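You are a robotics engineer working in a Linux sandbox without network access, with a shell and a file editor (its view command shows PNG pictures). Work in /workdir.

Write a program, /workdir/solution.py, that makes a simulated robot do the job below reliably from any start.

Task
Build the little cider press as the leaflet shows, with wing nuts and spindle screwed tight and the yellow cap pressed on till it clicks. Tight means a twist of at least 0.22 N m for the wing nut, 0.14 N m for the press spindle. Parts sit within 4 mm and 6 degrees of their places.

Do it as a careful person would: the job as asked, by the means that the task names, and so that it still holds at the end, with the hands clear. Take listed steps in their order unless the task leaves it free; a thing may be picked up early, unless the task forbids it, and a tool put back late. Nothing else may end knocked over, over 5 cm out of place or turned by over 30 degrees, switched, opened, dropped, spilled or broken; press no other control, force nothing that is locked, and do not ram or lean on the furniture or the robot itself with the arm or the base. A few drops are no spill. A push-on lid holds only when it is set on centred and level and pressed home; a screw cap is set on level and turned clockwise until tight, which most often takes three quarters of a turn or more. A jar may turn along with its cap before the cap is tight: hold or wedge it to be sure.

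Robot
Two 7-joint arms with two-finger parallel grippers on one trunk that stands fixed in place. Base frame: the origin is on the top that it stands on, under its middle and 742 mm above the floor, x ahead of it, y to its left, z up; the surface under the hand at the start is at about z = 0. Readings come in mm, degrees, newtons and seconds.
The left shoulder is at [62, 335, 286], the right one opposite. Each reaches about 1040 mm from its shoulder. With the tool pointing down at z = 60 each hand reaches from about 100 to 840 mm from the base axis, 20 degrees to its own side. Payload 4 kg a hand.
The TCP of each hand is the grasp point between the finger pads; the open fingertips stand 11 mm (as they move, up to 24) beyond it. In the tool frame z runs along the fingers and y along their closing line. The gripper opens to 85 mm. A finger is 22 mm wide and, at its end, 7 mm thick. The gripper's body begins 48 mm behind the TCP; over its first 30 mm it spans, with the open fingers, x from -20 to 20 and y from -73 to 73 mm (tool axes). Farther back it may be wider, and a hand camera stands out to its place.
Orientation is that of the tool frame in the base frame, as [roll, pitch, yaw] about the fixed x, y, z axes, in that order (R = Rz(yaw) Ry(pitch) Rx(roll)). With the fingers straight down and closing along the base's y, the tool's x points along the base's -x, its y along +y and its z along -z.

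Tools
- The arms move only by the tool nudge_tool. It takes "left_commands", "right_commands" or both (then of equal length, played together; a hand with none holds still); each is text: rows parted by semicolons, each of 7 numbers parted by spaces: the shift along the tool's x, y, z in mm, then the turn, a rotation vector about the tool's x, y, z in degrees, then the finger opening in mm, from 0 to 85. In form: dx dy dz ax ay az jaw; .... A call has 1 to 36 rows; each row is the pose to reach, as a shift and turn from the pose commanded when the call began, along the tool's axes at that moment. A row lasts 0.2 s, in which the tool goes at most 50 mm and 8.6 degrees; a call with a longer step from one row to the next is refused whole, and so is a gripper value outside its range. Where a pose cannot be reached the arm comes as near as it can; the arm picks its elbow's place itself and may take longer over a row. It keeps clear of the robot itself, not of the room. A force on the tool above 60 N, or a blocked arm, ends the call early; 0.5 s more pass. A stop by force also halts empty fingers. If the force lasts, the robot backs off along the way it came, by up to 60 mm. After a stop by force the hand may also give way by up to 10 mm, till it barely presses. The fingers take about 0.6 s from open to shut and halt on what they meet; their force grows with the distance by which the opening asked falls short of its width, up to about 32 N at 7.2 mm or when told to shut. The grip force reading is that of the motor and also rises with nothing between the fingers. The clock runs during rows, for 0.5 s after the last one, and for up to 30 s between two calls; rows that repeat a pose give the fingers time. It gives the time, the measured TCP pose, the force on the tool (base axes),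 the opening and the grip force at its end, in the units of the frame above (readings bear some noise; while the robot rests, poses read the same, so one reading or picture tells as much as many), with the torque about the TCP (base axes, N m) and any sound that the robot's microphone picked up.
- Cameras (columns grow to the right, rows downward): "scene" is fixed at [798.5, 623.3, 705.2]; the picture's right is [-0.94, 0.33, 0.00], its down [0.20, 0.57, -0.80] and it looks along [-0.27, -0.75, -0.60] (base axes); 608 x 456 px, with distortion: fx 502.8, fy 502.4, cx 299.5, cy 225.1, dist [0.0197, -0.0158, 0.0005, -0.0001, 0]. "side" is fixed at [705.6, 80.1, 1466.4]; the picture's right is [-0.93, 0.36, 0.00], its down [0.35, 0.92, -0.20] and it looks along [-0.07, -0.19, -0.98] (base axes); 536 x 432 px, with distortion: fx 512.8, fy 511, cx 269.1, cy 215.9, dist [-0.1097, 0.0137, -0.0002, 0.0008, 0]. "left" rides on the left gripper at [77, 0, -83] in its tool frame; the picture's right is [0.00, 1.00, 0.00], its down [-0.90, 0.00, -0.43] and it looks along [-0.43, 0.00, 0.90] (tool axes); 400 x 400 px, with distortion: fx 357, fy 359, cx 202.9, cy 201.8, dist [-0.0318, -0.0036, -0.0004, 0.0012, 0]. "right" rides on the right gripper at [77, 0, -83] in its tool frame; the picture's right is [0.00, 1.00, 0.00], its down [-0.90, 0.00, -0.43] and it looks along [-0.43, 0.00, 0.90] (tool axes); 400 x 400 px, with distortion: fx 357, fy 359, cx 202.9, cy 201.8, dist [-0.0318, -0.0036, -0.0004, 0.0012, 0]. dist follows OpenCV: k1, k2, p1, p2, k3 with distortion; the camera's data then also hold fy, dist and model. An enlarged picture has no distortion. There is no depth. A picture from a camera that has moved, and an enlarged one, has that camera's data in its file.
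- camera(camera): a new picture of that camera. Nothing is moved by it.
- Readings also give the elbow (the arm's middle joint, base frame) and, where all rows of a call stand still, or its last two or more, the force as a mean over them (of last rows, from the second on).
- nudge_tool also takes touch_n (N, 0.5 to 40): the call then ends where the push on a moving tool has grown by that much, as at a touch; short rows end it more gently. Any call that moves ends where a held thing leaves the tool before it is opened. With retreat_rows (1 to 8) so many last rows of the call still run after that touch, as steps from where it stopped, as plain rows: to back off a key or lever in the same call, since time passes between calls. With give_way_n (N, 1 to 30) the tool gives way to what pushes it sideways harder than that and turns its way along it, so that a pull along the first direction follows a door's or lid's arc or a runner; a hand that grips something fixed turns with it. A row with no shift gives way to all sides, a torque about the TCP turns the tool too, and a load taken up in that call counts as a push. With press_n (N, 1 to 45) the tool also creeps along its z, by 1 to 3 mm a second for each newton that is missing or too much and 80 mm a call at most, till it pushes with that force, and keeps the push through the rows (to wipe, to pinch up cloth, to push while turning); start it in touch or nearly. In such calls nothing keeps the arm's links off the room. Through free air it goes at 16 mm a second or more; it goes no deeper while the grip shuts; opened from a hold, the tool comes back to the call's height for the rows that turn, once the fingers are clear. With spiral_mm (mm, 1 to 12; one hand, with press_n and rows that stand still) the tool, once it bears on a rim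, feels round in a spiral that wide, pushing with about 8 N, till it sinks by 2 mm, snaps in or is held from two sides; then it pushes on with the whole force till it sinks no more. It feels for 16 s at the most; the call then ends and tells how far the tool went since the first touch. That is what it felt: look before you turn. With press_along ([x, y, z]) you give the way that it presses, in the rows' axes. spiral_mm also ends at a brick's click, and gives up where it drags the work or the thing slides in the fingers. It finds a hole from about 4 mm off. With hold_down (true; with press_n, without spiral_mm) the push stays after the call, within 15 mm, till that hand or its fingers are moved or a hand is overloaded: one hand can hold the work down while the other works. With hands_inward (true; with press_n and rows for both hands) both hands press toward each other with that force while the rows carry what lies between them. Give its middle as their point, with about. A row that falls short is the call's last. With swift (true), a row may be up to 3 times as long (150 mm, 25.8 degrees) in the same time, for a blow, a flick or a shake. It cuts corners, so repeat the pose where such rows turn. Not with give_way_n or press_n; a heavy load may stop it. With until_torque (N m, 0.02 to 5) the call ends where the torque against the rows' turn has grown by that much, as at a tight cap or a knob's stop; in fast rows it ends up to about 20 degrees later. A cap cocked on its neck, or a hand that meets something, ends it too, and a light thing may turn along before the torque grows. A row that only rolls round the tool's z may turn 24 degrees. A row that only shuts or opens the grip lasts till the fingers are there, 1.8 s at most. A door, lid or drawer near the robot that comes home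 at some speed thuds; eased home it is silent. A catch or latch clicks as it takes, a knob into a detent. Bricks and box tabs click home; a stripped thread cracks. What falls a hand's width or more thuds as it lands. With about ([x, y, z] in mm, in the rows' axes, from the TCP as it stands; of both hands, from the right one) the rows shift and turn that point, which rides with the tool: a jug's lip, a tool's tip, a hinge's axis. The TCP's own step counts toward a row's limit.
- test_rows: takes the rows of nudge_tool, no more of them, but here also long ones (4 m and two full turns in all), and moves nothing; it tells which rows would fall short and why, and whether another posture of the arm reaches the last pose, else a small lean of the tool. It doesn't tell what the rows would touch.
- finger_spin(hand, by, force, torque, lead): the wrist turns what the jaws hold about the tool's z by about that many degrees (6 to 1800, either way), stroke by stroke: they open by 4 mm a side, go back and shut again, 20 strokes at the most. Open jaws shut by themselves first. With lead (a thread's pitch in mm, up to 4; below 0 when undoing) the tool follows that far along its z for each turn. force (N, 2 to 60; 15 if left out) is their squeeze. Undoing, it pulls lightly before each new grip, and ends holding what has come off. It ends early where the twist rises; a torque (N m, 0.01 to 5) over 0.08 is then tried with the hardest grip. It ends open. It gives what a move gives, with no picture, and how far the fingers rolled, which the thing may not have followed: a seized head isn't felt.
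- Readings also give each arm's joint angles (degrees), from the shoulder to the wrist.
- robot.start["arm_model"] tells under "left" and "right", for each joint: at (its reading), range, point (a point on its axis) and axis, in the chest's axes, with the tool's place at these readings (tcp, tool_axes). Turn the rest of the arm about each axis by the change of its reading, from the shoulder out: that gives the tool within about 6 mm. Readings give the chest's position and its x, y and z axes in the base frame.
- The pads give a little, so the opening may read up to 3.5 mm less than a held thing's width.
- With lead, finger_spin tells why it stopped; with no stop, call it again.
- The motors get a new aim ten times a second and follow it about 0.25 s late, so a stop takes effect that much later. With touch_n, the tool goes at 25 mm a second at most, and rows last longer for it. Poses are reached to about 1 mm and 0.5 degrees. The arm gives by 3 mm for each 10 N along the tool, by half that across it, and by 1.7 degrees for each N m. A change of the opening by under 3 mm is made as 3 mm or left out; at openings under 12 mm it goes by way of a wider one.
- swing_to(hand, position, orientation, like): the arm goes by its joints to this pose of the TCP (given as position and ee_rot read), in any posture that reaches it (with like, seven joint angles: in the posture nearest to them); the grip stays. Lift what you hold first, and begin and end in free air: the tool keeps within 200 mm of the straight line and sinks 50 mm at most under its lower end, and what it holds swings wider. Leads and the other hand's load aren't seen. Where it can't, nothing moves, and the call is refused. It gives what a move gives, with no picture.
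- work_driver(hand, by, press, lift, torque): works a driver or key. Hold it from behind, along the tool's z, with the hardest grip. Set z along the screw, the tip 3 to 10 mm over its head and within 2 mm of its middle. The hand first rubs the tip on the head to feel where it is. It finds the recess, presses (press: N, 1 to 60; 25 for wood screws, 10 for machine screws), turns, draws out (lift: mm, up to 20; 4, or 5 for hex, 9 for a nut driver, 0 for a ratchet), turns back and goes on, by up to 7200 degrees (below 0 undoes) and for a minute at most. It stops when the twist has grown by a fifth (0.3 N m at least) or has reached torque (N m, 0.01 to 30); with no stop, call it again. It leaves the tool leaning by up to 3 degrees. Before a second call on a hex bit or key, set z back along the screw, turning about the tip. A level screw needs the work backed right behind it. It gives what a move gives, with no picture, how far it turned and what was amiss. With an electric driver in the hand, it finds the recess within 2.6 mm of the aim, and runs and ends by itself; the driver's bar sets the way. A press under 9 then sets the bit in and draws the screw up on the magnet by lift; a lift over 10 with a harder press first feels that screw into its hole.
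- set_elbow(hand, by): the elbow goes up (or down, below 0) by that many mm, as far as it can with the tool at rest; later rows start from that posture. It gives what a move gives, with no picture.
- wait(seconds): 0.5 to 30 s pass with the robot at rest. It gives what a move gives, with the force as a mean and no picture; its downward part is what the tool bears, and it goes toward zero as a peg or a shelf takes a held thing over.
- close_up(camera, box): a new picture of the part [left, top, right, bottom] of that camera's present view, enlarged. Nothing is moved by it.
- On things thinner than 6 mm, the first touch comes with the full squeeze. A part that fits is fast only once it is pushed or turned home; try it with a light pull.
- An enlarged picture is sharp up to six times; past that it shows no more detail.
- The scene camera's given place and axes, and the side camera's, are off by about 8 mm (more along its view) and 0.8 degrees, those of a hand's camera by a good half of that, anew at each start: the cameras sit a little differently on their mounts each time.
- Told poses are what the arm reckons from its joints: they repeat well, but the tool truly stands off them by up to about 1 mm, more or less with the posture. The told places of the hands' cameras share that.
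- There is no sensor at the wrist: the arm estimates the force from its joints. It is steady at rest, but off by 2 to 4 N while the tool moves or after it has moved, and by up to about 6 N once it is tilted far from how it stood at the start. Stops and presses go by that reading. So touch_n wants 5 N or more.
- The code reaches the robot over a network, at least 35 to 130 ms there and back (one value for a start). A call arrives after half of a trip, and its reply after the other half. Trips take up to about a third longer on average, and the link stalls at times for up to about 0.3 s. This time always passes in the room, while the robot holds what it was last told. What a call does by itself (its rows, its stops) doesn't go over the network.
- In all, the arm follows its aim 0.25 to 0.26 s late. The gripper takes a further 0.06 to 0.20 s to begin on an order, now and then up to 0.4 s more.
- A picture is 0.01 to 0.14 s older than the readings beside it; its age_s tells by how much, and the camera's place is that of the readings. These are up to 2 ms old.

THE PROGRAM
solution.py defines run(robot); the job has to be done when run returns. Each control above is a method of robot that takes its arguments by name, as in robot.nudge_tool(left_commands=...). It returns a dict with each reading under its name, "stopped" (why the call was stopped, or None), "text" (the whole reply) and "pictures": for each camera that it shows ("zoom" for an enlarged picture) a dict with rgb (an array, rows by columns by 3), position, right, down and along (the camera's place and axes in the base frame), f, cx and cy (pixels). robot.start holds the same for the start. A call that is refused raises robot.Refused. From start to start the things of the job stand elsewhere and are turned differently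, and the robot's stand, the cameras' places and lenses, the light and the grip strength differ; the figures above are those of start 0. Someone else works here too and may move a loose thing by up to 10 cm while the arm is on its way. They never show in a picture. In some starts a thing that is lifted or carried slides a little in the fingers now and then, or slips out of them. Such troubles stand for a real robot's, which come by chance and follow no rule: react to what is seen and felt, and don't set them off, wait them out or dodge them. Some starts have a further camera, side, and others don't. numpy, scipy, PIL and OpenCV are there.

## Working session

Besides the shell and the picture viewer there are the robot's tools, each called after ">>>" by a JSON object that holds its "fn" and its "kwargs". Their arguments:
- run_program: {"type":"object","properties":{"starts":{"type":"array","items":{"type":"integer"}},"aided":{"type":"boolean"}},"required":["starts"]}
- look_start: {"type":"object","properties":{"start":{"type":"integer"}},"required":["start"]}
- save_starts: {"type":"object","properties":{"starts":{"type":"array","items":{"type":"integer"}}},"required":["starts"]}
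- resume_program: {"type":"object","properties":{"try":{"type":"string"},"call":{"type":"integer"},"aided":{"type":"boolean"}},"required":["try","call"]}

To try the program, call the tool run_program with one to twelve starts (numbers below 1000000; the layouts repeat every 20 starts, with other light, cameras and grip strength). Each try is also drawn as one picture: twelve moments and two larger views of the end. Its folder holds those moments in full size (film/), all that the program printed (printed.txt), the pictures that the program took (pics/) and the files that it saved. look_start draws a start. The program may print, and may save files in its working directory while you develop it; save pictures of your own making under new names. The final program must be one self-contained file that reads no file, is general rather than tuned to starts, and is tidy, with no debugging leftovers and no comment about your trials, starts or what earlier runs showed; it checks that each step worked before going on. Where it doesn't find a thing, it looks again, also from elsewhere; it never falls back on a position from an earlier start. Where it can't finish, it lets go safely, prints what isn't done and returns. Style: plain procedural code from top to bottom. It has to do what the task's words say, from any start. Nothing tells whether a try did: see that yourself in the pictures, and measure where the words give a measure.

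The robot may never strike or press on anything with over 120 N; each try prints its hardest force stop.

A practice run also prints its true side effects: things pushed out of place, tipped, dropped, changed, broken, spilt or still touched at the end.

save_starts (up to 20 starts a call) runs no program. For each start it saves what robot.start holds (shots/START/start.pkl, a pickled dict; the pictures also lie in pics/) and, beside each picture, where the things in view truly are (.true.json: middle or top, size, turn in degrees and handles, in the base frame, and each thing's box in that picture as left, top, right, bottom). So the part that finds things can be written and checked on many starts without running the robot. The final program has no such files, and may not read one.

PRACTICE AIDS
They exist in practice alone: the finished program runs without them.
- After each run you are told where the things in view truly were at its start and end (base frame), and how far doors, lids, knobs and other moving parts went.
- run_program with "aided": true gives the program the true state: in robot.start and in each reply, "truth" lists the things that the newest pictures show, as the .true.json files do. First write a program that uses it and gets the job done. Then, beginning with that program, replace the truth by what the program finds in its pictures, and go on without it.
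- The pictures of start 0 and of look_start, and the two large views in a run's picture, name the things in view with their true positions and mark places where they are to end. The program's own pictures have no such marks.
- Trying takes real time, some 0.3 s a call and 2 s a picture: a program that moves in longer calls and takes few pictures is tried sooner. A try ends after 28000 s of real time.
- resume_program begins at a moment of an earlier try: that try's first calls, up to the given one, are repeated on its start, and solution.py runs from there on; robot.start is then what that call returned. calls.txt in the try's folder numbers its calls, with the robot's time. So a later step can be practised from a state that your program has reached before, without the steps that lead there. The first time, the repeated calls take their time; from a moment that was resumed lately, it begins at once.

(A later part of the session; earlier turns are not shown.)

```bash
cd /workdir && cat src/50_find.py
```

```text
# ---------------------------------------------------------------- finding the press

def redness(rgb):
    red, green, blue = np.moveaxis(rgb.astype(np.float32) + 12, 2, 0)
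    return (red > 1.9 * green) & (green < 1.35 * blue)


def press_guesses():
    """Places where the fixed cameras show something like the press's red base, the likeliest first."""
    guesses, thing = [], SHAPES["sockets"]
    for name in ("scene", "side"):
        if name in state["robot"].start["pictures"]:
            picture = state["robot"].camera(camera=name)["pictures"][name]
            lens = np.array([[picture["f"], 0, picture["cx"]], [0, picture.get("fy", picture["f"]), picture["cy"]], [0, 0, 1]])
            view = make_view(dict(picture, rgb=cv2.undistort(picture["rgb"], lens, np.array(picture.get("dist", [0] * 5), float))))
            view["slant"] = 4
            for place in sweep([view], thing, upright_turns(thing, 0, 3), pose(450), (450, 450), 3, most=4):
                ring = project(view, moved(place, np.vstack([circle(radius, FLOOR) for radius in (25, 45, 78)])))
                red = sample(redness(view["rgb"]).astype(np.float32), ring[None]).mean()
                guesses.append((match_quality([view], thing, place) + 0.5 * red, place))
    guesses = [place for _, place in sorted(guesses, key=lambda guess: -guess[0])]
    return guesses[:3] + [pose(450, y) for y in (0, -200, 200)]


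def sight_press(hand, guess):
    """The press's pose from a look at the guessed place, or None."""
    travel(hand, viewpoint(hand, guess[:3, 3] + [0, 0, FLOOR], azimuth(hand, guess), 370, 15), 85)
    views, thing = [look(hand)], SHAPES["sockets"]
    starts = sweep(views, thing, upright_turns(thing, 0, 1.5), pose(*guess[:2, 3]), (150, 150), 1.5, most=2)
    place, quality = best_fit(views, thing, starts, (5, 5, 4, 0.5, 0.5, 4), reaches=(4, 3, 2))
    return pose(*place[:2, 3], 0, yaw_of(place) + 180 * (place[:2, 1] @ place[:2, 3] < 0)) if quality > 0.3 else None


def calibrate(hand):
    """Fits the camera's mount and the press's pose, as this arm reckons it, to views of the floor's stripes."""
    arm, views, stripes = state[hand], [], SHAPES["stripes"]
    press = arm["press"]
    floor, middle = press[:3, 3] + [0, 0, FLOOR], azimuth(hand, press)
    for turn, side in ((-90, 1), (-30, -1), (30, 1), (90, -1)):
        travel(hand, downward(*press[:2, 3], 262, middle + turn) @ pose(y=55 * side), 85)
        views.append(look(hand, floor, 75))
    glide(hand, downward(*press[:2, 3], 262, middle + 90))
    for turn in (90, 30, -30, -90):
        glide(hand, downward(*press[:2, 3], 170, middle + turn))
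        views.append(look(hand, floor, 65))
    lift(hand, 90)
    spread = np.array([4, 4, 4, 0.5, 0.5, 0.5, 20, 20, 10])

    def placed(values):
        values = values * spread
        return arm["told mount"] @ twist(values[:6]), press @ pose(values[6], values[7], 0, values[8])

    def errors(values):
        mount, place = placed(values)
        return np.concatenate([misfit(dict(view, pose=view["tool"] @ mount), place, found) / 0.3
                               for view, found in zip(views, matches)] + [values])

    matches = []
    for view in views:
        rough = sweep([view], SHAPES["sockets"], [(pose(z=-18), np.arange(-3, 3.1, 1))], press, (22, 22), 1.2, 36)[0]
        matches.append(edge_matches(view, stripes, fit([view], stripes, rough, (2, 2, 5, 0.5, 0.5, 1), (1.2, 0.8))[0], 0.6))
    values = np.zeros(9)
    for _ in range(3):
        values = least_squares(errors, values, loss="soft_l1").x
        mount, place = placed(values)
        for view in views:
            view["pose"] = view["tool"] @ mount
        matches = [edge_matches(view, stripes, place, 0.7) for view in views]
    if match_quality(views, stripes, place) < 0.5:
        return False
    arm.update(mount=mount, press=place)
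    return True


def find_press():
    for hand in HANDS:
        park(hand)
    for guess in press_guesses():
        first = use(nearest_hand(guess))
        second = HANDS[1 - HANDS.index(first)]
        state[first]["press"] = sight_press(first, guess)
        if state[first]["press"] is not None:
            state.update(built=[("base", np.eye(4))],
                         shunned=[("table", np.eye(4))] + [("leaflet's space", pose(x)) for x in (-250, 250)])
            if calibrate(first):
                state[second]["press"] = state[first]["press"]
                if calibrate(use(second)) or calibrate(second):
                    return
            state.update(built=[], shunned=[])
    raise Failure("the press's base was not found")


# ---------------------------------------------------------------- finding the parts

def stand_under(name, place):
    """What holds such a part upright on the board, as a list of things."""
    return [(SHAPES[name + "'s stand"], place)] if name + "'s stand" in SHAPES and tilt_of(place) < 8 else []


def is_possible(name, place):
    """Whether a part could lie so: resting on something, and not inside anything."""
    things = fixed_things("left") + loose_parts() + (state["stands"] if tilt_of(place) > 8 else [])
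    room = clearance(body_of(name), place, things)
    core = min(distance_from(thing, moved(inv(at), middle_of(name, place)[None])) for thing, at in things)
    return room > -6.5 and core > 2 and (room < 6 or lowest(name, place) < 35)


def settled(name, place):
    """The place made exactly level and set on the board if it is nearly so, or else just clear of what is under it."""
    if name in REVERSIBLE and tilt_of(place) > 90:
        place = upended(name, place)
    if tilt_of(place) < 4:
        x, y, z = middle_of(name, place) - SHAPES[name]["middle"]
        place = pose(x, y, BOARD if abs(z - BOARD) < 3.5 else z, yaw_of(place))
    return raised(place, np.clip(-clearance(body_of(name), place, fixed_things("left")), 0, 3))


def judged(views, name, start, freedom):
    """A part's pose refined from a start, and how sure it is. A lying stave has a plain face, unlike the racks' slats."""
    thing, others = SHAPES[name], standing("left") + loose_parts() + stand_under(name, start)
    place, quality = fit(views, thing, start, freedom, (3, 2, 1.2), others)
    if name == "stave" and tilt_of(place) > 8:
        quality -= 0.02 * max(0, mottling(views, thing, place, others) - 10)
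    return place, quality * (quality > 0.15 and is_possible(name, place))


def variants(name, place, tipped):
    """Poses that look much like this one from above: spun about the part's own axis, or perhaps tipped about its top."""
    thing, place = SHAPES[name], upended(name, place) if name in REVERSIBLE and tilt_of(place) > 90 else place
    if name in THREADS:
        level = pose(*middle_of(name, place), yaw_of(place)) @ pose(*-thing["middle"]) if tilt_of(place) < 12 else place
        return [place] + [level @ pose(yaw=yaw) for yaw in range(0, thing["period"], 15)]
    if name == "stave" and tipped and tilt_of(place) < 25:
        top = place @ pose(z=thing["height"])
        return [top @ pose(pitch=pitch, roll=roll) @ pose(z=-thing["height"]) for pitch, roll in itertools.product(range(-12, 13, 4), repeat=2)]
    return [place]


def clearest(views, name, starts, tipped, count):
    """Up to count different poses of a part, refined from starts, with how sure each is; the surest first."""
    freedom, found = (3, 3, 3, 6, 6, 6) if tipped else (3, 3, 0.1, 0.1, 0.1, 6), []
    for place, quality in sorted((judged(views, name, start, freedom) for start in starts), key=lambda fitted: -fitted[1]):
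        if len(found) < count + 2 and all(norm(middle_of(name, place) - middle_of(name, other)) > 20 for other, _ in found):
            tries = [judged(views, name, start, freedom) for start in variants(name, place, tipped)]
            found.append(max(tries + [(place, quality)], key=lambda fitted: fitted[1]))
    return sorted(found, key=lambda fitted: -fitted[1])[:count]


def spot(views, name, area, spans, heights=None, count=1, guesses=()):
    """Up to count places in an area where views show such a part, the clearest first: upright on the board,
    or else turned any way, with its lowest point at or between some heights."""
    thing, rise = SHAPES[name], 0
    step = 2.5 if name == "beam" else np.clip(thing["radius"] / 16, 1.5, 2.5 if heights else 1.5)
    if not heights:
        turns = upright_turns(thing, BOARD, step)
    elif name in RESTS:
        turns = resting_turns(name, heights)
    else:
        turns, rise = any_turns(name, min(heights), step), np.ptp(heights) + 10
    starts = sweep(views, thing, turns, area, spans, step, rise, 150 if rise or count > 2 else 80,
                   standing("left") + loose_parts(), None if rise else 6.5)
    found = clearest(views, name, [*guesses, *starts], bool(heights), count)
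    return [place for place, quality in found if quality > max(0.22 if heights else 0.17, 0.5 * found[0][1])]


def find_leaflet(side):
    """Keeps the hands out of all the space behind one side of the press, or just off the leaflet if it shows clearly."""
    area, thing = state["left"]["press"] @ pose(170 * side, -220), SHAPES["leaflet"]
    state["shunned"] = [(name, place) for name, place in state["shunned"] if place[0, 3] * side >= 0]
    views = look_around(use(nearest_hand(area)), area[:3, 3] + [0, 0, 60], 270, 4)
    starts = sweep(views, thing, [(np.eye(4), np.arange(-40, 41))], area, (240, 140), 6, most=20, apart=30)
    place, quality = best_fit(views, thing, starts, (8, 8, 2, 1, 1, 2), reaches=(12, 8, 6, 4, 3))
    if quality > 0.45:
        state["shunned"] = [("table", np.eye(4)), ("leaflet", inv(state["left"]["press"]) @ place)]


def survey():
    """Looks over the board on both sides of the press, and then closer at the parts of which there are several.
    The leaflet stands behind the side that is free of staves."""
    press, views = state["left"]["press"], []
    stations = [press @ pose(along, 60, BOARD) for along in (-340, -120, 120, 340)]
    for hand in sorted(HANDS, key=is_parked):
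        for station in (station for station in stations if nearest_hand(station) == hand):
            for turn in (-30, 30):
                tool = viewpoint(hand, station[:3, 3], azimuth(hand, station) + turn, 430, 15)
                if strain(hand, tool) < BARRED:
                    travel(use(hand), tool, 85)
                    views.append(look(hand))
    for name in sorted(PARTS, key=lambda name: (PARTS[name]["count"], -SHAPES[name]["radius"])):
        count = PARTS[name]["count"]
        places = spot(views, name, press @ pose(y=60), (480, 210), count=count)
        if count > 1 and places:
            group = np.mean([middle_of(name, place) for place in places if gap(place, places[0]) < 200], axis=0)
            close = look_around(nearest_hand(pose(*group)), group + [0, 0, SHAPES[name]["height"] / 4], 135, 3 + count // 4, 6)
            places = spot(close, name, pose(*group[:2]), (150, 150), count=count, guesses=places) or places
        state["found"][name] = sorted((settled(name, place) for place in places), key=lambda place: gap(place, press))
        state["stands"] += [stand for place in state["found"][name] for stand in stand_under(name, place)]
    if state["found"]["stave"]:
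        find_leaflet(-np.sign(sum((inv(press) @ place)[0, 3] for place in state["found"]["stave"])))


def pin_down(hand, name, guess):
    """The pose of a part, turned any way, from close views of where it seems to be; or None.
    On the press, whose own edges may pass for it, it has to show more clearly."""
    thing, starts = SHAPES[name], [guess]
    views = look_around(hand, middle_of(name, guess), thing["radius"] + 15, 3, 6)
    step = np.clip(thing["radius"] / 16, 1.0, 2.5)
    if views and thing["radius"] < 60:
        turns = any_turns(name, lowest(name, guess) - 6, step)
        starts += sweep(views, thing, turns, pose(*middle_of(name, guess)[:2]), (12, 12), step, 12, 30, standing(hand))
    place, quality = clearest(views, name, starts, True, 1)[0]
    return settled(name, place) if quality > (0.56 if lowest(name, place) > 40 else 0.45) else None


def search(name, point, rejected):
    """Looks round a point for a missing part: upright on the board, lying low, or on the press.
    Tells whether it found one, which then comes first among those found."""
    hand, area, press = nearest_hand(pose(*point)), pose(*point[:2]), state["left"]["press"]
    tops = {round(moved(place, part["corners"])[:, 2].max()) for thing, place in standing(hand) for part in thing["solids"]}
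    stages = [(area, (140, 140), None), (area, (140, 140), [0, BOARD, 27])]
    stages += [(press, (135, 100), [top for top in tops if top > 30])] * int(gap(area, press) < 150)
    views = look_around(hand, np.r_[point[:2], 25 * len(stages) - 25], 175, 4, 6)
    state["searches"] += 1
    for area, spans, heights in stages:
        if area is press and PARTS[name]["home"] > 100:
            views = look_around(hand, moved(press, np.array([0, 0, BEAM_TOP])), 175, 4, 6)
        for guess in spot(views, name, area, spans, heights, 2 if heights else 1) if views else ():
            if all(norm(middle_of(name, guess) - middle) > 8 for middle in rejected):
                place = pin_down(hand, name, guess)
                if place is not None:
                    state["found"][name].insert(0, place)
                    return True
                rejected.append(middle_of(name, guess))
    return False


def whereabouts(name):
    """The next place to try for a part, or None. One that has gone astray is searched for outwards from its trail,
    and all over the table once no other of its kind is left."""
    press, trail, places = state["left"]["press"], state["trail"], state["found"][name]
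    if missing(name) and (trail is not None or not places):
        points = [moved(press, np.array([x, y, 0])) for x in range(-400, 401, 200) for y in (-200, -20, 150)]
        points.sort(key=lambda point: gap(pose(*point), press if trail is None else pose(*trail)))
        points, rejected = [trail] * (trail is not None) + points, []
        for point in points[:5] if places else points:
            if state["searches"] >= MOST_SEARCHES or search(name, point, rejected):
                break
    state["trail"] = None
    return places.pop(0) if places else None


def inspect(hand, name, guess):
    """The exact pose of a part from a close look at where it should be, or None."""
    thing, middle, lying = SHAPES[name], middle_of(name, guess), tilt_of(guess) > 1
    views, area = [look(hand, middle, thing["radius"] + 12)], pose(*middle[:2])
    yaws = np.arange(-30, 31, 5) if thing["period"] or lying else [0]
    starts = [guess] + sweep(views, thing, [(inv(area) @ guess, yaws)], area, (14, 14), 0.7, most=2)
    freedom = (2, 2, 1.5, 1, 1, 3) if lying else (3, 3, 0.1, 0.1, 0.1, 4 * bool(thing["period"]))
    others = standing(hand) + loose_parts() + stand_under(name, guess)
    place, quality = best_fit(views, thing, starts, freedom, others=others)
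    if name in THREADS and not lying:
        place, quality = best_fit(views, thing, variants(name, place, False), freedom, others=others)
        place = place @ pose(yaw=wrapped(yaw_of(inv(guess) @ place), thing["period"]) - yaw_of(inv(guess) @ place))
    return place if quality > 0.45 else None
```

```bash
cd /workdir && cat src/60_handle.py
```

```text
# ---------------------------------------------------------------- choosing a grip
# A grip is the tool's pose in the part's frame. Goals are pairs of a cost and a pose in the press's frame.

def skew_of(pinch):
    """How far the faces that the two pads meet stand to either side of the closing line."""
    return pinch["width"] / 2 * np.tan(np.radians(wrapped(pinch["yaw"], 90)))


def contact(pinch, grip):
    """How long a stretch of the pinched faces the pads meet."""
    x, z = np.mgrid[-10:11, 0:24].reshape(2, -1)
    pad = moved(grip, np.c_[x, 0 * x, fingertips(pinch["width"]) - z])
    pad = pad[(pad[:, 2] >= pinch["low"]) & (pad[:, 2] <= pinch["high"])]
    across = pad @ np.cross(grip[:3, 1], [0, 0, 1])
    faces = [pad[np.abs(across - side * skew_of(pinch)) <= max(pinch["length"], 1)] for side in (-1, 1)]
    return min(norm(np.ptp(face, axis=0)) if len(face) else 0.0 for face in faces)


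def grips_of(name, place):
    """The ways to pinch a part that lies at a place: their costs, pinches and grips. A skew pinch goes right to the ground."""
    ground, slope = lowest(name, place), np.degrees(np.arctan2(place[2, 1], place[2, 0]))
    for rank, pinch in enumerate(PINCHES[name]):
        tip, skew = fingertips(pinch["width"]), skew_of(pinch) != 0
        corners = np.array([[x, y * (pinch["opening"] / 2 + 7), tip] for x in (-11, 11) for y in (-1, 1)])
        if pinch["length"] == 0 or name == "hoop":
            yaws = (slope if tilt_of(place) > 2 else 0) + np.arange(0, 360, 30)
        else:
            yaws = (pinch["yaw"], pinch["yaw"] + 180)
        shifts = {"beam": [(x, 0) for x in (0, -40, 40, -75, 75, -110, 110)], "hoop": [(0, -HOOP_RADIUS), (0, HOOP_RADIUS)]}
        for yaw, lean in itertools.product(yaws, (-90, 90) if skew else range(-176, 177, 8)):
            turn = downward(0, 0, pinch["hold"] + 5 + 11 * abs(np.sin(np.radians(lean))), yaw)
            if tilt_of(place @ turn @ pose(pitch=lean)) < 180 - (10 if skew else STEEPEST_LEAN) or abs((place @ turn)[2, 1]) > 0.6:
                continue
            for (x, y), up in itertools.product(shifts.get(name, [(0, 0)]), (0, -4, -8, -14, -22, -44, 6, 13.5)):
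                tool = place @ turn @ pose(x, y, -up, pitch=lean) @ pose(z=5 - tip)
                depth = ground - moved(tool, corners)[:, 2].min()
                grip = inv(place) @ raised(tool, depth + 0.3 if skew else max(0.0, depth + 1.8))
                stretch = contact(pinch, grip)
                if stretch >= 4:
                    yield (12 if name == "nut" else 6) * rank + abs(x) / 8 + 3 * bool(up) + abs(up) / 3 + 2 * max(0, 8 - stretch), pinch, grip


def crowding(room, tools, things, overlap=0):
    """A cost for coming near things with the hand at some poses; it is BARRED to overlap them by more than so much."""
    free = min(clearance(room, tool, things) for tool in tools)
    return max(0.0, 8 - free) / 2 + 5 * max(0.0, -free) + BARRED * (free < -overlap)


def best_goal(hand, name, pinch, grip, goals, limit=BARRED):
    """The cost and the pose of the goal that suits a grip best, of those that cost less than the limit."""
    part, press, options, best = PARTS[name], state[hand]["press"], [], None
    for cost, goal in goals:
        tool = press @ goal @ grip
        cost += strain(hand, tool)
        if cost < limit:
            camera_outside = tool[:2, 0] @ (tool - press)[:2, 3] > 0
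            options.append((cost + strain(hand, raised(tool, part["mouth"] + 15)) / 1.01 + 1.5 * camera_outside, press @ goal))
    for cost, goal in sorted(options, key=lambda option: option[0]):
        if cost < min(limit, 0.9 * BARRED):
            room, tool = hand_shape(pinch["width"], pinch["width"] + 9), raised(goal @ grip, part["rest"] - 1)
            cost += crowding(room, [tool], fixed_things(hand)) + crowding(room, [tool], loose_parts())
            cost += BARRED * (clearance(body_of(name), raised(goal, part["rest"]), loose_parts()) < 2)
            limit, best = (cost, goal) if cost < limit else (limit, best)
    return limit, best


def stand_off(name, pinch, grip):
    """How far back along its axis the tool must be for the fingertips to be clear of the part."""
    points = moved(inv(grip), SHAPES[name]["points"])
    return fingertips(pinch["width"]) - points[np.abs(points[:, 0]) < 25, 2].min() + 8


def plan(name, guess, goals, failed=(), overlap=0):
    """The hand, the part's pose, the pinch and the grip that suit both its place and a goal, unlike the tool poses
    that keep failing. The hand may brush past other loose parts by the overlap."""
    options, best, limit = [], None, 0.9 * BARRED
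    for place in [guess, upended(name, guess)] if name in REVERSIBLE and tilt_of(guess) > 30 else [guess]:
        for cost, pinch, grip in grips_of(name, place):
            tool = place @ grip
            cost += 12 * max(0, sum(np.abs(six_of(inv(tool) @ other)).max() < 7 for other in failed) - 1)
            options += [(cost + strain(hand, tool) + 2 * is_parked(hand), hand, place, pinch, grip) for hand in HANDS]
    for cost, hand, place, pinch, grip in sorted(options, key=lambda option: option[0]):
        if cost >= limit:
            break
        tool = place @ grip
        camera, way = tool @ state[hand]["mount"], [tool @ pose(z=-back) for back in np.linspace(0, stand_off(name, pinch, grip) + 35, 3)]
        cost += max(strain(hand, way[-1]), strain(hand, raised(tool, 60))) / 1.01
        cost += 3 * (camera[2, 2] > -0.5 or hidden(middle_of(name, place)[None], camera[:3, 3], standing(hand) + loose_parts())[0])
        cost += best_goal(hand, name, pinch, grip, goals, limit - cost)[0] if cost < limit else 0
        for extra, opening in ((0, pinch["opening"]), (4, pinch["width"] + 9)):
            room = hand_shape(pinch["width"], opening)
            if cost + extra < limit - 0.5 and clearance(room, tool, [(body_of(name), place)]) > -0.5:
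                extra += (crowding(room, way, fixed_things(hand)) + crowding(room, way, loose_parts(), overlap)
                          + crowding(room, [tool], state["stands"], 15))
                if cost + extra < limit - 0.5:
                    limit, best = cost + extra, (hand, place, dict(pinch, opening=opening), grip)
    return best


def resting_goals(name, near):
    """Free places on the board for a part to be gripped anew: upright if it can be, else as nearly so as it can.
    A squat part that is let go on the edge of its underside falls upright."""
    press, thing, things = state["left"]["press"], SHAPES[name], standing("left") + loose_parts() + state["stands"]
    taken = moved(inv(press), np.r_[points_of(things), [moved(at, other["middle"]) for other, at in things]])[:, :2]
    spots, goals = np.mgrid[-380:381:20, -70:131:20].reshape(2, -1).T, []
    costs = (norm(spots - middle_of(name, inv(press) @ near)[:2], axis=1) / 50 + np.abs(spots[:, 1] - 50) / 30
             - np.minimum(cdist(spots, taken).min(axis=1), 80) / 6)
    costs[hidden(moved(press, np.insert(spots, 2, BOARD + 2, axis=1)), np.array([0, 0, 1e6]), things)] = np.inf
    spins = range(0, 360, thing["period"] // 2 or 30)
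    tilts = (90,) if name in ("stave", "block", "spindle") else (38, 90)
    turns = [np.eye(4), pose(pitch=180)] + [pose(pitch=tilt) @ pose(yaw=spin) for tilt in tilts for spin in spins]
    while len(goals) < 70 * len(turns) and costs.min() < np.inf:
        spot, cost = spots[costs.argmin()], costs.min() + 15
        costs[norm(spots - spot, axis=1) < 70] = np.inf
        for yaw, turn in itertools.product(range(0, 360, 30), turns):
            goal = pose(*spot, 0, yaw) @ turn @ pose(*-thing["middle"])
            goal = raised(goal, BOARD - lowest(name, goal))
            if cdist(moved(goal, thing["points"][::4])[:, :2], taken[norm(taken - spot, axis=1) < thing["radius"] + 12]).min(initial=99) > 12:
                goals.append((cost + tilt_of(goal), goal))
    return goals


# ---------------------------------------------------------------- taking and placing

def holds(hand, width):
    return -4 < state[hand]["width"] - width < 3


def let_go(hand, opening, distance):
    """Opens the fingers and draws them back along the tool."""
    state[hand]["load"] = None
    set_jaw(hand, opening)
    glide(hand, state[hand]["aim"] @ pose(z=-distance), step=25)


def drag(name, place):
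    """Draws a part that lies low towards free room with the shut fingertips on its top. Tells whether a hand could get there."""
    points, press = moved(place, body_of(name)["points"]), state["left"]["press"]
    tall = points_of(fixed_things("left") + loose_parts() + state["stands"])
    tall = tall[tall[:, 2] > points[:, 2].min() + 4, :2]
    top = points[points[:, 2] > points[:, 2].max() - 2]
    top = top[norm(top - top.mean(axis=0), axis=1).argmin()] if name == "hoop" else top.mean(axis=0)
    way = max(circle(40, 0, sides=12), key=lambda way: sum(min(50, cdist((points + share * way)[::3, :2], tall).min()) for share in (0.2, 0.5, 1))
              - abs(moved(inv(press), top + way)[1] - 50) / 4 - abs(way @ place[:3, 0]) * (name in ("beam", "handle")))
    options = []
    for hand, yaw, pitch, roll in itertools.product(HANDS, range(0, 360, 30), (0, -18, 18, -36, 36), (0, -25, 25)):
        tool = downward(*top, yaw) @ pose(pitch=pitch, roll=roll) @ pose(z=-fingertips(0))
        ends = (tool, pose(*way) @ tool, raised(tool, 45))
        cost = max(strain(hand, end) for end in ends)
        if cost < BARRED and lowest(name, place) < FLOOR + 5:
            options.append((cost + crowding(hand_shape(0, 4), ends, fixed_things(hand) + loose_parts()), hand, tool))
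    cost, hand, tool = min(options, key=lambda option: option[0], default=(BARRED, None, None))
    if cost < BARRED:
        state["trail"] = top + way
        travel(use(hand), raised(tool, 45), 0)
        if not feel(hand, raised(tool, -8), 6):
            send(hand, between(state[hand]["aim"], pose(*way) @ state[hand]["aim"], 2), press_n=6, press_along=(-tool[2, :3]).tolist())
        lift(hand, 45)
    return cost < BARRED


def fetch(name, guess, goals, failed):
    """Lifts the part that lies at about the guessed place. Gives the hand that holds it. The hand wants to see
    the part between its fingers first, unless a search has just shown that it is there all the same."""
    for overlap in (0, 4):
        way = plan(name, guess, goals, failed, overlap) or plan(name, guess, resting_goals(name, guess), failed, overlap)
        if way:
            break
    else:
        if state["found"][name] or not drag(name, guess):
            state["found"][name].append(guess)
        raise Trouble(f"the {name} lies where the fingers cannot get at it")
    hand, guess, pinch, grip = way
    arm, back, wary = state[use(hand)], stand_off(name, pinch, grip), all(gap(guess @ grip, tool) > 25 for tool in failed)
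    failed.append(guess @ grip)
    state["trail"] = middle_of(name, guess)
    travel(hand, guess @ grip @ pose(z=-back - 35), pinch["opening"])
    place = inspect(hand, name, guess)
    if place is None and wary:
        raise Trouble(f"the {name} is not where it was seen")
    place = guess if place is None else place
    if np.abs(six_of(inv(guess) @ place)).max() > 6:
        state["found"][name].insert(0, place)
        state["trail"] = None
        raise Trouble(f"the {name} has shifted")
    if tilt_of(guess) > 1:
        place = raised(place, lowest(name, guess) - lowest(name, place))
    glide(hand, place @ grip @ pose(z=-back))
    feel(hand, place @ grip)
    seen = inspect(hand, name, place)
    if seen is None or gap(seen, place) > 3.5:
        seen = None if wary else place
    if seen is not None and norm((arm["pose"] - place @ grip)[:3, 3]) < 4:
        set_jaw(hand, 0)
    if arm["jaw"] > 0 or not holds(hand, pinch["width"]):
        let_go(hand, pinch["opening"], back + 20)
        raise Trouble(f"the {name} was not gripped")
    centred = inv(grip)
    centred[[0, 2], 3] = (inv(arm["pose"]) @ seen)[[0, 2], 3]
    arm.update(load=name, pinch=pinch, grip=inv(centred), source=seen)
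    state["trail"] = None
    lift(hand, 18 + max([7] + [stand["height"] for stand, _ in stand_under(name, seen)]))
    return hand


def measure_hold(hand):
    """Finds from a picture how the part lies in the fingers now: as before, or slid down and swung, or else
    shifted any way between the pads. Gives the view."""
    arm, name = state[hand], state[hand]["load"]
    thing = SHAPES[name]
    view = look(hand, middle_of(name, held_pose(hand)), thing["radius"] + 12)
    check_load(hand)
    tool, others = view["tool"], standing(hand)
    expected = tool @ inv(arm["grip"])
    pads = tool @ pose(z=fingertips(arm["width"]) - 6) @ pose(pitch=np.degrees(np.arctan2(-tool[2, 0], -tool[2, 2])))
    edges = visible_edges(thing, expected, view, others)
    spin = bool(thing["period"]) or abs(expected[:3, 2] @ pads[:3, 2]) < 0.9
    place, quality = fit([view], thing, expected, (0.7, 0.7, 1.5, 0.7, 1, 0.7 * spin), others=others, pivot=pads)
    for aside, yaws, margin in (([0], [0], 0.1), (range(-8, 9, 2), (-6, 0, 6) if spin else [0], 0.18)):
        slides = np.array([pads @ pose(x, 0, z, yaw, pitch) for x in aside for z in range(-5, 15) for yaw in yaws for pitch in range(-24, 25, 2)])
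        slides = slides @ inv(pads) @ expected
        ranks = np.argsort(-agreement(view, slides, edges[::1 + len(edges) // 120], 2.0).mean(axis=1))
        freedom = (0.5 + max(aside) / 6, 0.7, 3, 1.5, 4, 2 * spin)
        slid, merit = best_fit([view], thing, slides[ranks[:25:6]], freedom, others=others, pivot=pads)
        if merit > quality + margin:
            place, quality = slid, merit
    if quality < 0.4 or not holds(hand, arm["pinch"]["width"]):
        raise Trouble(f"the {name} lies askew in the fingers")
    arm["grip"] = inv(place) @ tool
    return view


def tip_target(hand, point):
    """The aim that brings the middle of the held part's underside to a point, without turning the tool."""
    arm = state[hand]
    target = arm["aim"].copy()
    target[:3, 3] = point + (arm["pose"] - held_pose(hand))[:3, 3]
    return target


def goal_error(hand, view, goal):
    """How far a view shows the goal to be off, going by the floor's stripes under a stave and by the spindle under the cap."""
    name, press = state[hand]["load"], state[hand]["press"]
    thing, place = (SHAPES["stripes"], press) if name == "stave" else (SHAPES["spindle"], press @ dict(state["built"])["spindle"])
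    others = [(other, at) for other, at in standing(hand) if other is not thing] + [(SHAPES[name], held_pose(hand))]
    seen, quality = fit([view], thing, place, (1, 1, 0, 0, 0, 0.1), (1.2, 0.8), others)
    return (seen @ inv(place) @ goal - goal)[:3, 3] * (quality > 0.6)


def insert(hand, goal):
    """Lowers the held part into its place, as far as the fingers can follow it, and lets it go."""
    arm, name = state[hand], state[hand]["load"]
    part, width, hover = PARTS[name], arm["pinch"]["width"], PARTS[name]["mouth"] + 13
    travel(hand, raised(goal @ arm["grip"], hover + 2))
    for x, y in ((0, 0), (0, 0), (0, 0.8), (0, -0.8), (1.2, 0), (-1.2, 0), (0, 1.6), (0, -1.6), (2.4, 0), (-2.4, 0)):
        for _ in range(3):
            view = measure_hold(hand)
            turn = six_of(inv(goal) @ held_pose(hand))[3:]
            depth = next((depth for depth in np.arange(-3, part["mouth"], 0.5)
                          if clearance(hand_shape(width, width + 9), raised(goal @ arm["grip"], depth), standing(hand)) > 1.2), BARRED)
            if depth > part["rest"] + 1 or strain(hand, goal @ arm["grip"]) >= BARRED:
                raise Trouble(f"the {name} cannot be set in as it lies in the fingers")
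            if norm(turn) > 0.8:
                glide(hand, raised(goal @ arm["grip"], hover))
            if norm(turn) < 3:
                break
        point = moved(pose(*goal[:3, 3], heading(arm["pose"])), np.array([x, y, 0]))
        point += goal_error(hand, view, goal) if name in ("stave", "cap") else 0
        glide(hand, tip_target(hand, point + [0, 0, hover - 2]))
        feel(hand, tip_target(hand, point + [0, 0, depth]), 7)
        height = held_pose(hand)[2, 3] - goal[2, 3]
        if height < max(part["rest"], depth + 1):
            let_go(hand, width + 9, stand_off(name, arm["pinch"], arm["grip"]) + 32)
            return
        lift(hand, hover - height)
        if height > part["mouth"] + 6:
            break
    raise Trouble(f"the {name} does not go in")


def resting_place(hand, goals):
    """Where to set the held part down, if possible so that the next grip can take it to a goal or turn it farther up."""
    arm, name = state[hand], state[hand]["load"]
    rests, places = resting_goals(name, held_pose(hand)), []
    while len(places) < 10:
        place = best_goal(hand, name, arm["pinch"], arm["grip"], rests)[1]
        if place is None:
            break
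        if not goals or plan(name, place, goals + [rest for rest in rests if tilt_of(rest[1]) < tilt_of(place) - 45]):
            return place
        places.append(place)
        tried = inv(arm["press"]) @ place
        rests = [(cost + 3 * (gap(rest, tried) < 60), rest) for cost, rest in rests if not np.allclose(rest, tried)]
    return (places + [arm["source"]])[0]


def set_down(hand, goals=()):
    """Sets a part that is still held down on the board, or else on what is under it."""
    arm, name = state[hand], state[hand]["load"]
    if name:
        with contextlib.suppress(Trouble):
            travel(hand, raised(resting_place(hand, goals) @ arm["grip"], 30))
    if arm["load"]:
        feel(hand, raised(arm["aim"], -15 - lowest(name, held_pose(hand))), 6)
        state["trail"] = middle_of(name, held_pose(hand))
        let_go(hand, arm["pinch"]["opening"], stand_off(name, arm["pinch"], arm["grip"]) + 20)


def locate(views, hand, name, goal, low, high):
    """The pose of a part that has been let go between two heights above its goal, or None."""
    thing, others, starts = SHAPES[name], standing(hand), []
    for yaw in np.arange(0, thing["period"], 4) if name in ("nut", "spindle") else [0]:
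        stack = np.array([raised(goal, z) @ pose(yaw=yaw) for z in np.arange(low, high + 0.1, 0.7)])
        scores = sum(agreement(view, stack, visible_edges(thing, stack[0], view, others), 1.5).mean(axis=1) for view in views)
        starts += [(scores[k], stack[k]) for k in np.argsort(-scores)[:2]]
    starts = [start for _, start in sorted(starts, key=lambda start: -start[0])[:6]] + [goal]
    loose = 1.5 if name in ("hoop", "plate", "block") else 0.4
    place, quality = best_fit(views, thing, starts, (loose, loose, 2, 1, 1, 3 * bool(thing["period"])), others=others)
    return place if quality > 0.35 else None
```

```bash
cd /workdir && cat src/70_steps.py; cat dev/hook.py; cat dev/t65.py; cat dev/ld.py
```

```text
# ---------------------------------------------------------------- making a part fast
# Each of these takes the hand that let the part go and the part's home, and gives its place in the press's frame.

def see_home(hand, name, home):
    """Looks whether a part that only has to be put in its place is home."""
    press, radius = state[hand]["press"], SHAPES[name]["radius"] + 10
    goal = press @ home
    middle = middle_of(name, goal) + [0, 0, SHAPES[name]["height"] / 5]
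    for count in (0, 3) if name in ("stave", "handle") else (2, 3):
        views = look_around(hand, middle, radius, count, 10) if count else [look(hand, middle, radius)]
        place = locate(views, hand, name, goal, -2, PARTS[name]["mouth"] / 2 + 5) if views else None
        if place is not None and np.abs(six_of(inv(raised(goal, -0.7)) @ place)).max() < 3.7:
            return inv(press) @ pose(*place[:2, 3], goal[2, 3], yaw_of(place))
    raise Trouble(f"the {name} is not home")


def roll(hand, angle, jaw, **options):
    """Turns the tool about its own axis, clockwise from above."""
    start, count = state[hand]["aim"], int(abs(angle) / 23) + 1
    return send(hand, [start @ pose(yaw=angle * (k + 1) / count) for k in range(count)], jaw, **options)


def tighten(hand, name, idle):
    """Grips a seated part and turns it on in small steps. Tells whether the twist rose to one of the thread's limits,
    or so far that the part prises the fingers open, which takes about 0.3 N m on the spindle's square."""
    arm, thread, readings = state[hand], THREADS[name], []
    set_jaw(hand, 0)
    width, narrowest = thread["seated"][0], arm["width"]
    for _ in range(24) if holds(hand, width) else ():
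        send(hand, [arm["aim"] @ pose(yaw=2)] + [arm["aim"] @ pose(yaw=4)] * 3)
        readings.append(arm["torque"][2] - idle)
        narrowest = min(narrowest, arm["width"])
        if arm["width"] > max(width, narrowest) + 1.5 or any(
                len(readings) >= count and np.mean(readings[-count:]) >= mean for count, mean in thread["limits"]):
            return True
    return False


def spin_down(hand, name, height):
    """Turns a part that stands so high on its thread in fast half turns, till the twist rises or it must be down.
    Gives the twists that were read while it ran free."""
    arm, thread, idle = state[hand], THREADS[name], []
    (width, opening, _), (x, y, z) = thread["loose"], arm["aim"][:3, 3] - [0, 0, max(0, height)]
    while True:
        set_jaw(hand, 0)
        angle = wrist_turn(hand, arm["aim"]) + 90
        height -= angle / 360 * thread["lead"]
        if not holds(hand, width) or roll(hand, angle, 0, until_torque=thread["alarm"])["stopped"] or height < -0.6:
            return idle
        idle.append(arm["torque"][2])
        set_jaw(hand, opening)
        roll(hand, -180, opening)
        glide(hand, downward(x, y, z + max(0, height), heading(arm["aim"])))


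def screw_down(hand, name, home):
    """Screws a nut or the spindle from the start of its thread down to its seat, grips it anew and tightens it."""
    hand = use(nearest_hand(state[hand]["press"] @ home))
    arm, thing, thread = state[hand], SHAPES[name], THREADS[name]
    goal, idle, stage = arm["press"] @ home, [0.0], "loose"
    for _ in range(12):
        travel(hand, downward(*goal[:2, 3], goal[2, 3] + thing["height"] + 60, azimuth(hand, goal) + 60), thread["loose"][1])
        view = look(hand, middle_of(name, goal) + [0, 0, 5 + thing["height"] / 5], thing["radius"] + 10)
        place = locate([view], hand, name, goal, -1, 12)
        if place is None or gap(place, goal) > 2.5 or tilt_of(place) > 6:
            raise Trouble(f"the {name} is not on its thread")
        height, top = place[2, 3] - goal[2, 3], moved(place, np.array([0, 0, 0.85 * thing["height"]]))
        stage = stage if height < 2 else "loose"
        if stage == "tight":
            return inv(arm["press"]) @ pose(*top[:2], goal[2, 3], yaw_of(place))
        width, opening, hold = thread[stage]
        tools = [downward(*top[:2], goal[2, 3] + max(0, height) + hold + fingertips(width), yaw_of(place) + yaw)
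                 for yaw in range(0, 360, thing["period"])]
        tool = min(tools, key=lambda tool: abs(wrist_turn(hand, tool) - 30))
        glide(hand, raised(tool, 25), opening)
        there = feel(hand, tool)
        if there and stage == "loose":
            idle += spin_down(hand, name, height)
            stage = "seated"
        elif there:
            stage = "tight" if tighten(hand, name, np.median(idle)) else "loose"
        let_go(hand, opening, 30)
    raise Failure(f"the {name} does not come tight")


def clicked():
    return "snap" in state["sounds"] or "click" in state["sounds"]


def press_on(hand, name, home):
    """Pushes the cap down with the shut fingertips, step by step, till it clicks; it may have done so as it was set on."""
    hand = use(nearest_hand(state[hand]["press"] @ home))
    arm, thing = state[hand], SHAPES[name]
    goal = arm["press"] @ home
    for pushes in itertools.count():
        travel(hand, downward(*goal[:2, 3], goal[2, 3] + thing["height"] + 70, azimuth(hand, goal)), 48)
        place = locate([look(hand, middle_of(name, goal), thing["radius"] + 10)], hand, name, goal, -1, 8)
        if place is None or gap(place, goal) > 2.5:
            raise Trouble(f"the {name} is not on the spindle")
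        if clicked():
            return home
        if pushes == 2:
            raise Failure(f"the {name} did not click")
        target = downward(*place[:2, 3], goal[2, 3] + thing["height"] + fingertips(0), heading(arm["aim"]))
        glide(hand, raised(target, 25), 0)
        glide(hand, raised(target, 10))
        idle = arm["force"][2]
        feel(hand, raised(target, -10), 6)
        for _ in range(30):
            if clicked() or arm["force"][2] - idle > 50 or send(hand, [raised(arm["aim"], -1), *[raised(arm["aim"], -2)] * 3])["stopped"]:
                break
        lift(hand, arm["pose"][2, 3] - arm["aim"][2, 3] + 40)


# ---------------------------------------------------------------- the job

def homes(name, centre, yaw=0.0, cost=0.0):
    """The goals at which a part is home on the upright through a pose, at all the yaws that serve."""
    period = 30 if name == "nut" else SHAPES[name]["period"] or 30
    return [(cost, pose(*centre[:2, 3], PARTS[name]["home"], yaw + turn)) for turn in range(0, 360, period)]


def mount(name, goals, make_fast=see_home):
    """Fetches a part, sets it in at one of the goals and makes it fast. Gives its place in the press's frame."""
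    failed = []
    for _ in range(14):
        try:
            for hand in HANDS:
                set_down(hand, goals)
            guess = whereabouts(name)
            if guess is None:
                break
            hand = fetch(name, guess, goals, failed)
            arm = state[hand]
            goal = best_goal(hand, name, arm["pinch"], arm["grip"], goals)[1]
            if goal is None:
                raise Trouble(f"the {name} needs another grip")
            state["sounds"] = ""
            insert(hand, goal)
            state["trail"] = middle_of(name, goal)
            place = make_fast(hand, name, inv(arm["press"]) @ goal)
            state.update(trail=None, built=state["built"] + [(name, place)])
            return place
        except Trouble as trouble:
            print(f"Trying again: {trouble}.")
    raise Failure(f"the {name} could not be mounted")


def build(done):
    centre = np.eye(4)
    find_press()
    survey()
    sockets = [pose(yaw=yaw) @ pose(STAVE_RADIUS, yaw=90) for yaw in (180, 216, 252, 144, 288, 108, 324, 0, 72, 36)]
    while sockets:
        stave = mount("stave", [goal for rank, socket in enumerate(sockets) for goal in homes("stave", socket, yaw_of(socket), 4 * rank)])
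        sockets = [socket for socket in sockets if gap(socket, stave) > 10]
    done.append("staves")
    mount("hoop", homes("hoop", centre))
    done.append("hoop")
    plate = mount("plate", homes("plate", centre))
    done.append("plate")
    mount("block", homes("block", plate))
    done.append("block")
    beam = mount("beam", homes("beam", centre))
    done.append("beam")
    for post in (pose(-POST_RADIUS), pose(POST_RADIUS)):
        mount("nut", homes("nut", post), screw_down)
    done.append("wing nuts")
    spindle = mount("spindle", homes("spindle", beam, 2), screw_down)
    done.append("spindle")
    mount("handle", homes("handle", spindle, wrapped(yaw_of(spindle), 90)))
    done.append("handle")
    mount("cap", homes("cap", spindle), press_on)
    done.append("cap")


def run(robot):
    begin(robot)
    done = []
    try:
        build(done)
    except (Failure, robot.Refused) as trouble:
        print(f"Stopped: {trouble}.")
    for step, hand in itertools.product((set_down, park), HANDS):
        try:
            step(hand)
        except (Trouble, robot.Refused) as trouble:
            print(f"The {hand} hand could not clear up: {trouble}.")
    left = [step for step in ("staves", "hoop", "plate", "block", "beam", "wing nuts", "spindle", "handle", "cap") if step not in done]
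    print("Not done: " + ", ".join(left) + "." if left else "The press is built.")

# ---- dev hook
import pickle as _pk, time as _tm, sys as _sys, traceback as _tb
np.set_printoptions(suppress=True,precision=2,linewidth=250,legacy='1.25')
_V=[];_T0=_tm.time();_N=[0,0.0];_LOG=open('log.txt','w',buffering=1)
_print=print;_GUARD=[7500,1400]
def log(*a): _print('%4d %6.1f'%tuple(_N),*a,file=_LOG)
def print(*a): log('##',*a);_print('%4d'%_N[0],*a)
def P6(m): return None if m is None else np.r_[m[:3,3],Rotation.from_matrix(m[:3,:3]).as_euler('xyz',degrees=True)[::-1]].round(1)
def _who(k=2):
    f=_sys._getframe(k);out=[]
    while f and len(out)<2:
        if f.f_code.co_name not in('g','<genexpr>','<listcomp>','follow','glide','look_around','send','look'): out.append(f.f_code.co_name)
        f=f.f_back
    return '<'.join(out)
_look=look
def look(hand,*a,**k):
    v=_look(hand,*a,**k);v['n']=len(_V);v['hand']=hand;v['width']=state[hand]['width'];_V.append(v['n']);v['by']=_who();v['call']=_N[0]
    with open('views.pkl','ab') as f: _pk.dump({k:v[k] for k in('pose','tool','f','centre','rgb','n','hand','width','by','call')},f)
    return v
_fit=fit;_F=[]
def fit(views,thing,place,*a,**k):
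    r=_fit(views,thing,place,*a,**k)
    name=[n for n,s in SHAPES.items() if s is thing]
    d=dict(name=name[0] if name else '?',views=[v.get('n') for v in views],cams=[v['pose'] for v in views],start=place,place=r[0],q=r[1]);_F.append(d)
    with open('fits.pkl','ab') as f: _pk.dump(d,f)
    return r
_send=send
def send(hand,poses,jaw=None,**o):
    who=_who();a=state[hand];r=None
    try:
        r=_send(hand,poses,jaw,**o);return r
    finally:
        e=six_of(inv(poses[-1])@a['pose']);stop=(r['stopped'] if r else 'EXC') or ''
        extra={k:v for k,v in (r or {}).items() if not k.startswith(('left','right','chest','text','time','stopped','pictures','stops so')) or 'short' in k}
        if stop or np.abs(e).max()>2.5 or extra or who.startswith(('tighten','press_on')) or (who.startswith('roll') and jaw==0) or (a['load'] and abs(a['width']-a['pinch']['width'])>2.5 and a['jaw']==0):
            log('  send',who,hand,len(poses),P6(a['pose']),'e',e.round(1),'F',a['force'].round(1),'T',a['torque'],'w',a['width'],stop.replace('the force on the tool changed by as much as was asked','touch').split(';')[0][:90],extra or '', a['joints'] if np.abs(e).max()>2.5 and not stop else '')
def _wrap(name,fmt):
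    f=globals()[name]
    def g(*a,**k):
        n=len(_F);t=_tm.process_time();pre=state[a[0]].get('grip') if a and isinstance(a[0],str) and a[0] in HANDS else None
        try: r=f(*a,**k)
        except Trouble:
            if name=='measure_hold': log(name,'FAILED',_q(_F[n:]))
            raise
        t=_tm.process_time()-t;log(name,fmt(a,r,_F[n:],pre),'cpu %.0f'%t if t>3 else '');return r
    globals()[name]=g
_q=lambda F:'v%s q'%(F[-1]['views'] if F else '')+' '.join('%.2f'%f['q'] for f in F[:9])
_D=lambda a,b:None if b is None else six_of(inv(a)@b).round(1)
_wrap('inspect',lambda a,r,F,p:f"{a[0]} {a[1]} {P6(r)} d {_D(a[2],r)} {_q(F)}")
_wrap('measure_hold',lambda a,r,F,p:f"{a[0]} {state[a[0]]['load']} w {state[a[0]]['width']} d {_D(p,state[a[0]]['grip'])} free {_D(p,inv(max(F[1:],key=lambda f:f['q'])['place'])@r['tool'])} {_q(F)}")
_wrap('locate',lambda a,r,F,p:f"{a[1]} {a[2]} {_D(a[3],r)} {_q(F)}")
_J=[];_judged=judged
def judged(*a): r=_judged(*a);_J.append(r);return r
def _M(n,P): return np.r_[middle_of(n,inv(state['left']['press'])@P),tilt_of(P)].round().astype(int).tolist()
_wrap('spot',lambda a,r,F,p:f"{a[1]} v{[v['n'] for v in a[0]]} "+' '.join('%.2f%s'%([q for Q,q in _J if Q is P][0],_M(a[1],P)) for P in r[:PARTS[a[1]]['count']+2]))
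_wrap('pin_down',lambda a,r,F,p:f"{a[1]} {None if r is None else (_M(a[1],r),P6(r))} v{F[-1]['views']} best %.2f raw %.2f"%(max(q for _,q in _J[-len(F):]),max(f['q'] for f in F)))
_wrap('search',lambda a,r,F,p:f"{a[0]} {moved(inv(state['left']['press']),a[1]).round()} {r} missing {missing(a[0])}")
_wrap('find_leaflet',lambda a,r,F,p:f"{_q(F)} {[(n,P6(P)) for n,P in state['shunned'][1:]]}")
_wrap('drag',lambda a,r,F,p:f"{a[0]} {r} trail {state['trail']}")
_wrap('resting_place',lambda a,r,F,p:f"{_M(state[a[0]]['load'],r)}")
_wrap('plan',lambda a,r,F,p:f"{a[0]} {len(a[2])} goals "+('None' if r is None else f"{r[0]} w{r[2]['width']}/{r[2]['opening']} grip {P6(r[3])} tool {P6(r[1]@r[3])} joints {state[r[0]]['joints']}"))
_wrap('calibrate',lambda a,r,F,p:f"{a[0]} {r} {P6(state[a[0]]['press'])} {six_of(inv(state[a[0]]['told mount'])@state[a[0]]['mount'])}")
_wrap('tighten',lambda a,r,F,p:f"{(a[0],round(float(a[2]),3))} {r}")
_let_go=let_go
def let_go(hand,*a):
    if state[hand]['load']: log('let_go',state[hand]['load'],'in press frame',P6(inv(state[hand]['press'])@held_pose(hand)))
    return _let_go(hand,*a)
def dump_state(name='state.pkl'):
    _pk.dump({k:v for k,v in state.items() if k!='robot'},open(name,'wb'))
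def load_state(robot,path):
    state.update(_pk.load(open(path,'rb')));state['robot']=robot;state.setdefault('searches',0)
    note(robot.wait(seconds=.5))
    for h in HANDS: state[h]['aim']=state[h]['pose']
class _R:
    def __init__(s,r): s.r=r;s.start=r.start;s.Refused=r.Refused
    def __getattr__(s,n):
        def f(*a,**k):
            if _tm.time()-_T0>_GUARD[0] or _N[0]>_GUARD[1]: raise RuntimeError('dev guard')
            x=getattr(s.r,n)(*a,**k);_N[0]+=1;_N[1]=x.get('time_s',_N[1])
            if n=='swing_to': log('swing',x[k['hand']+'_joint angles'])
            return x
        return f
_whereabouts=whereabouts
def whereabouts(name):
    log('=====',name,'real %.0f'%(_tm.time()-_T0))
    if name!='stave' or len(state['built'])==1 or state['trail'] is not None: dump_state('state_%d.pkl'%_N[0])
    return _whereabouts(name)
_run=run
def run(robot):
    try: _run(_R(robot))
    except Exception: log(_tb.format_exc());_print(_tb.format_exc()[-600:])
    log('end real %.0f'%(_tm.time()-_T0));dump_state()
from ld import *
sockets=[pose(yaw=yaw)@pose(STAVE_RADIUS,yaw=90) for yaw in (180,216,252,144,288,108,324,0,72,36)]
def show(name,P,goals):
    for ov in (0,4):
      for l,g in (('goal',goals),('rest',None)):
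        t=time.time();r=plan(name,P,g or resting_goals(name,P),[],ov)
        print(ov,l,None if r is None else (r[0],r[2]['width'],r[2]['opening'],P6(r[3]),P6(r[1]@r[3])),'%.0f s'%(time.time()-t),flush=True)
        if r: return r
state.update(pickle.load(open(rdir('29_47')+'/state_222.pkl','rb')))
goals=[g for r,s in enumerate(sockets[2:]) for g in homes('stave',s,yaw_of(s),4*r)]
r=show('stave',pose(457.6,-337.1,19.1,68.3,-6.8,76.5),goals)
a=state[r[0]];a.update(load='stave',pinch=r[2],grip=r[3],pose=r[1]@r[3],source=r[1]);t=time.time();p=resting_place(r[0],goals);print(P6(inv(a['press'])@p),time.time()-t);a['load']=None;show('stave',p,goals)
state.clear();state.update(pickle.load(open(rdir('29_42')+'/state_621.pkl','rb')))
goals=homes('nut',pose(POST_RADIUS))
show('nut',pose(596.5,177.4,22.1,2.9,-1.1,90.3),goals)
show('nut',pose(600.7,177.7,22.2,-177.1,-23,-91),goals)
V=views('29_42')[132:136];area=pose(*moved(state['left']['press'],np.array([-261,196,22.]))[:2]);t=time.time()
for P in spot(V,'nut',area,(140,140),[0,BOARD,27],2): print(P6(P),middle_of('nut',inv(state['left']['press'])@P),judged(V,'nut',P,(1,1,1,1,1,1))[1],time.time()-t);show('nut',settled('nut',P),goals)
import pickle,sys,glob,numpy as np,time,re
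exec('\n'.join(open(f).read() for f in sorted(glob.glob('src/*.py'))))
from show import sheet
np.set_printoptions(suppress=True,precision=2,linewidth=200)
def P6(m): return None if m is None else np.r_[m[:3,3],Rotation.from_matrix(m[:3,:3]).as_euler('xyz',degrees=True)[::-1]].round(2)
def rd(p):
    out=[]
    with open(p,'rb') as f:
        while 1:
            try: out.append(pickle.load(f))
            except EOFError: return out
def rdir(n):
    n=str(n).split('_');return sorted(glob.glob(f'runs/{int(n[0]):03d}_start'+(n[1] if n[1:] else '*')))[0]
class views:
    "lazy: views('22_0')[i] or [a:b]"
    def __init__(s,n):
        import os
        s.p=rdir(n)+'/views.pkl';ix='dev/ix_%s.pkl'%os.path.basename(rdir(n));s.c={}
        if os.path.exists(ix): s.o=pickle.load(open(ix,'rb'))
        else:
            s.o=[]
            with open(s.p,'rb') as f:
                while 1:
                    t=f.tell()
                    try: pickle.load(f);s.o.append(t)
                    except (EOFError,pickle.UnpicklingError): break
            pickle.dump(s.o,open(ix,'wb'))
    def __len__(s): return len(s.o)
    def __getitem__(s,i):
        if isinstance(i,slice): return [s[k] for k in range(*i.indices(len(s)))]
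        if i not in s.c:
            if len(s.c)>40: s.c.clear()
            with open(s.p,'rb') as f: f.seek(s.o[i]);v=pickle.load(f)
            v['image']=60*np.log(cv2.GaussianBlur(v['rgb'].astype(np.float32),(0,0),.8)+40);v['fingers']=[(finger_shape(v['width']),v['tool'])];v['slant']=1.1
            s.c[i]=v
        return s.c[i]
def draw(v,thing,P,im=None,col=(0,255,255),k=1,others=()):
    if im is None: im=cv2.resize(v['rgb'],None,fx=k,fy=k,interpolation=cv2.INTER_CUBIC)
    E=visible_edges(thing,P,v,others)
    for p in project(v,moved(P,E[:,:3])): cv2.circle(im,tuple(np.round(((p+.5)*k-.5)*16).astype(int).tolist()),12,col,-1,cv2.LINE_AA,4)
    return im
def setup(n):
    "state as after find_press, from an old run"
    st=pickle.load(open(rdir(n)+'/state.pkl','rb'))
    state.clear();state.update(built=[("base",np.eye(4))],shunned=[("table",np.eye(4))]+[("leaflet's space",pose(x)) for x in(-250,250)],found={k:[] for k in PARTS},stands=[],trail=None,sounds='',searches=0)
    for h in HANDS:
        a=st[h];p=a['press']
        if p[:2,1]@p[:2,3]<0: a['press']=p@pose(yaw=180)
        a['load']=None;state[h]=a
    return st
# board arrangement in the press frame
TRUE={'hoop':[(290,-25)],'plate':[(-230,-45)],'block':[(-365,-60)],'beam':[(0,160)],'handle':[(-260,60)],'spindle':[(-200,150)],'nut':[(-275,150),(-350,150)],'cap':[(-390,60)],'stave':[(201+46*k,y) for k in range(5) for y in(104,172)]}
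```

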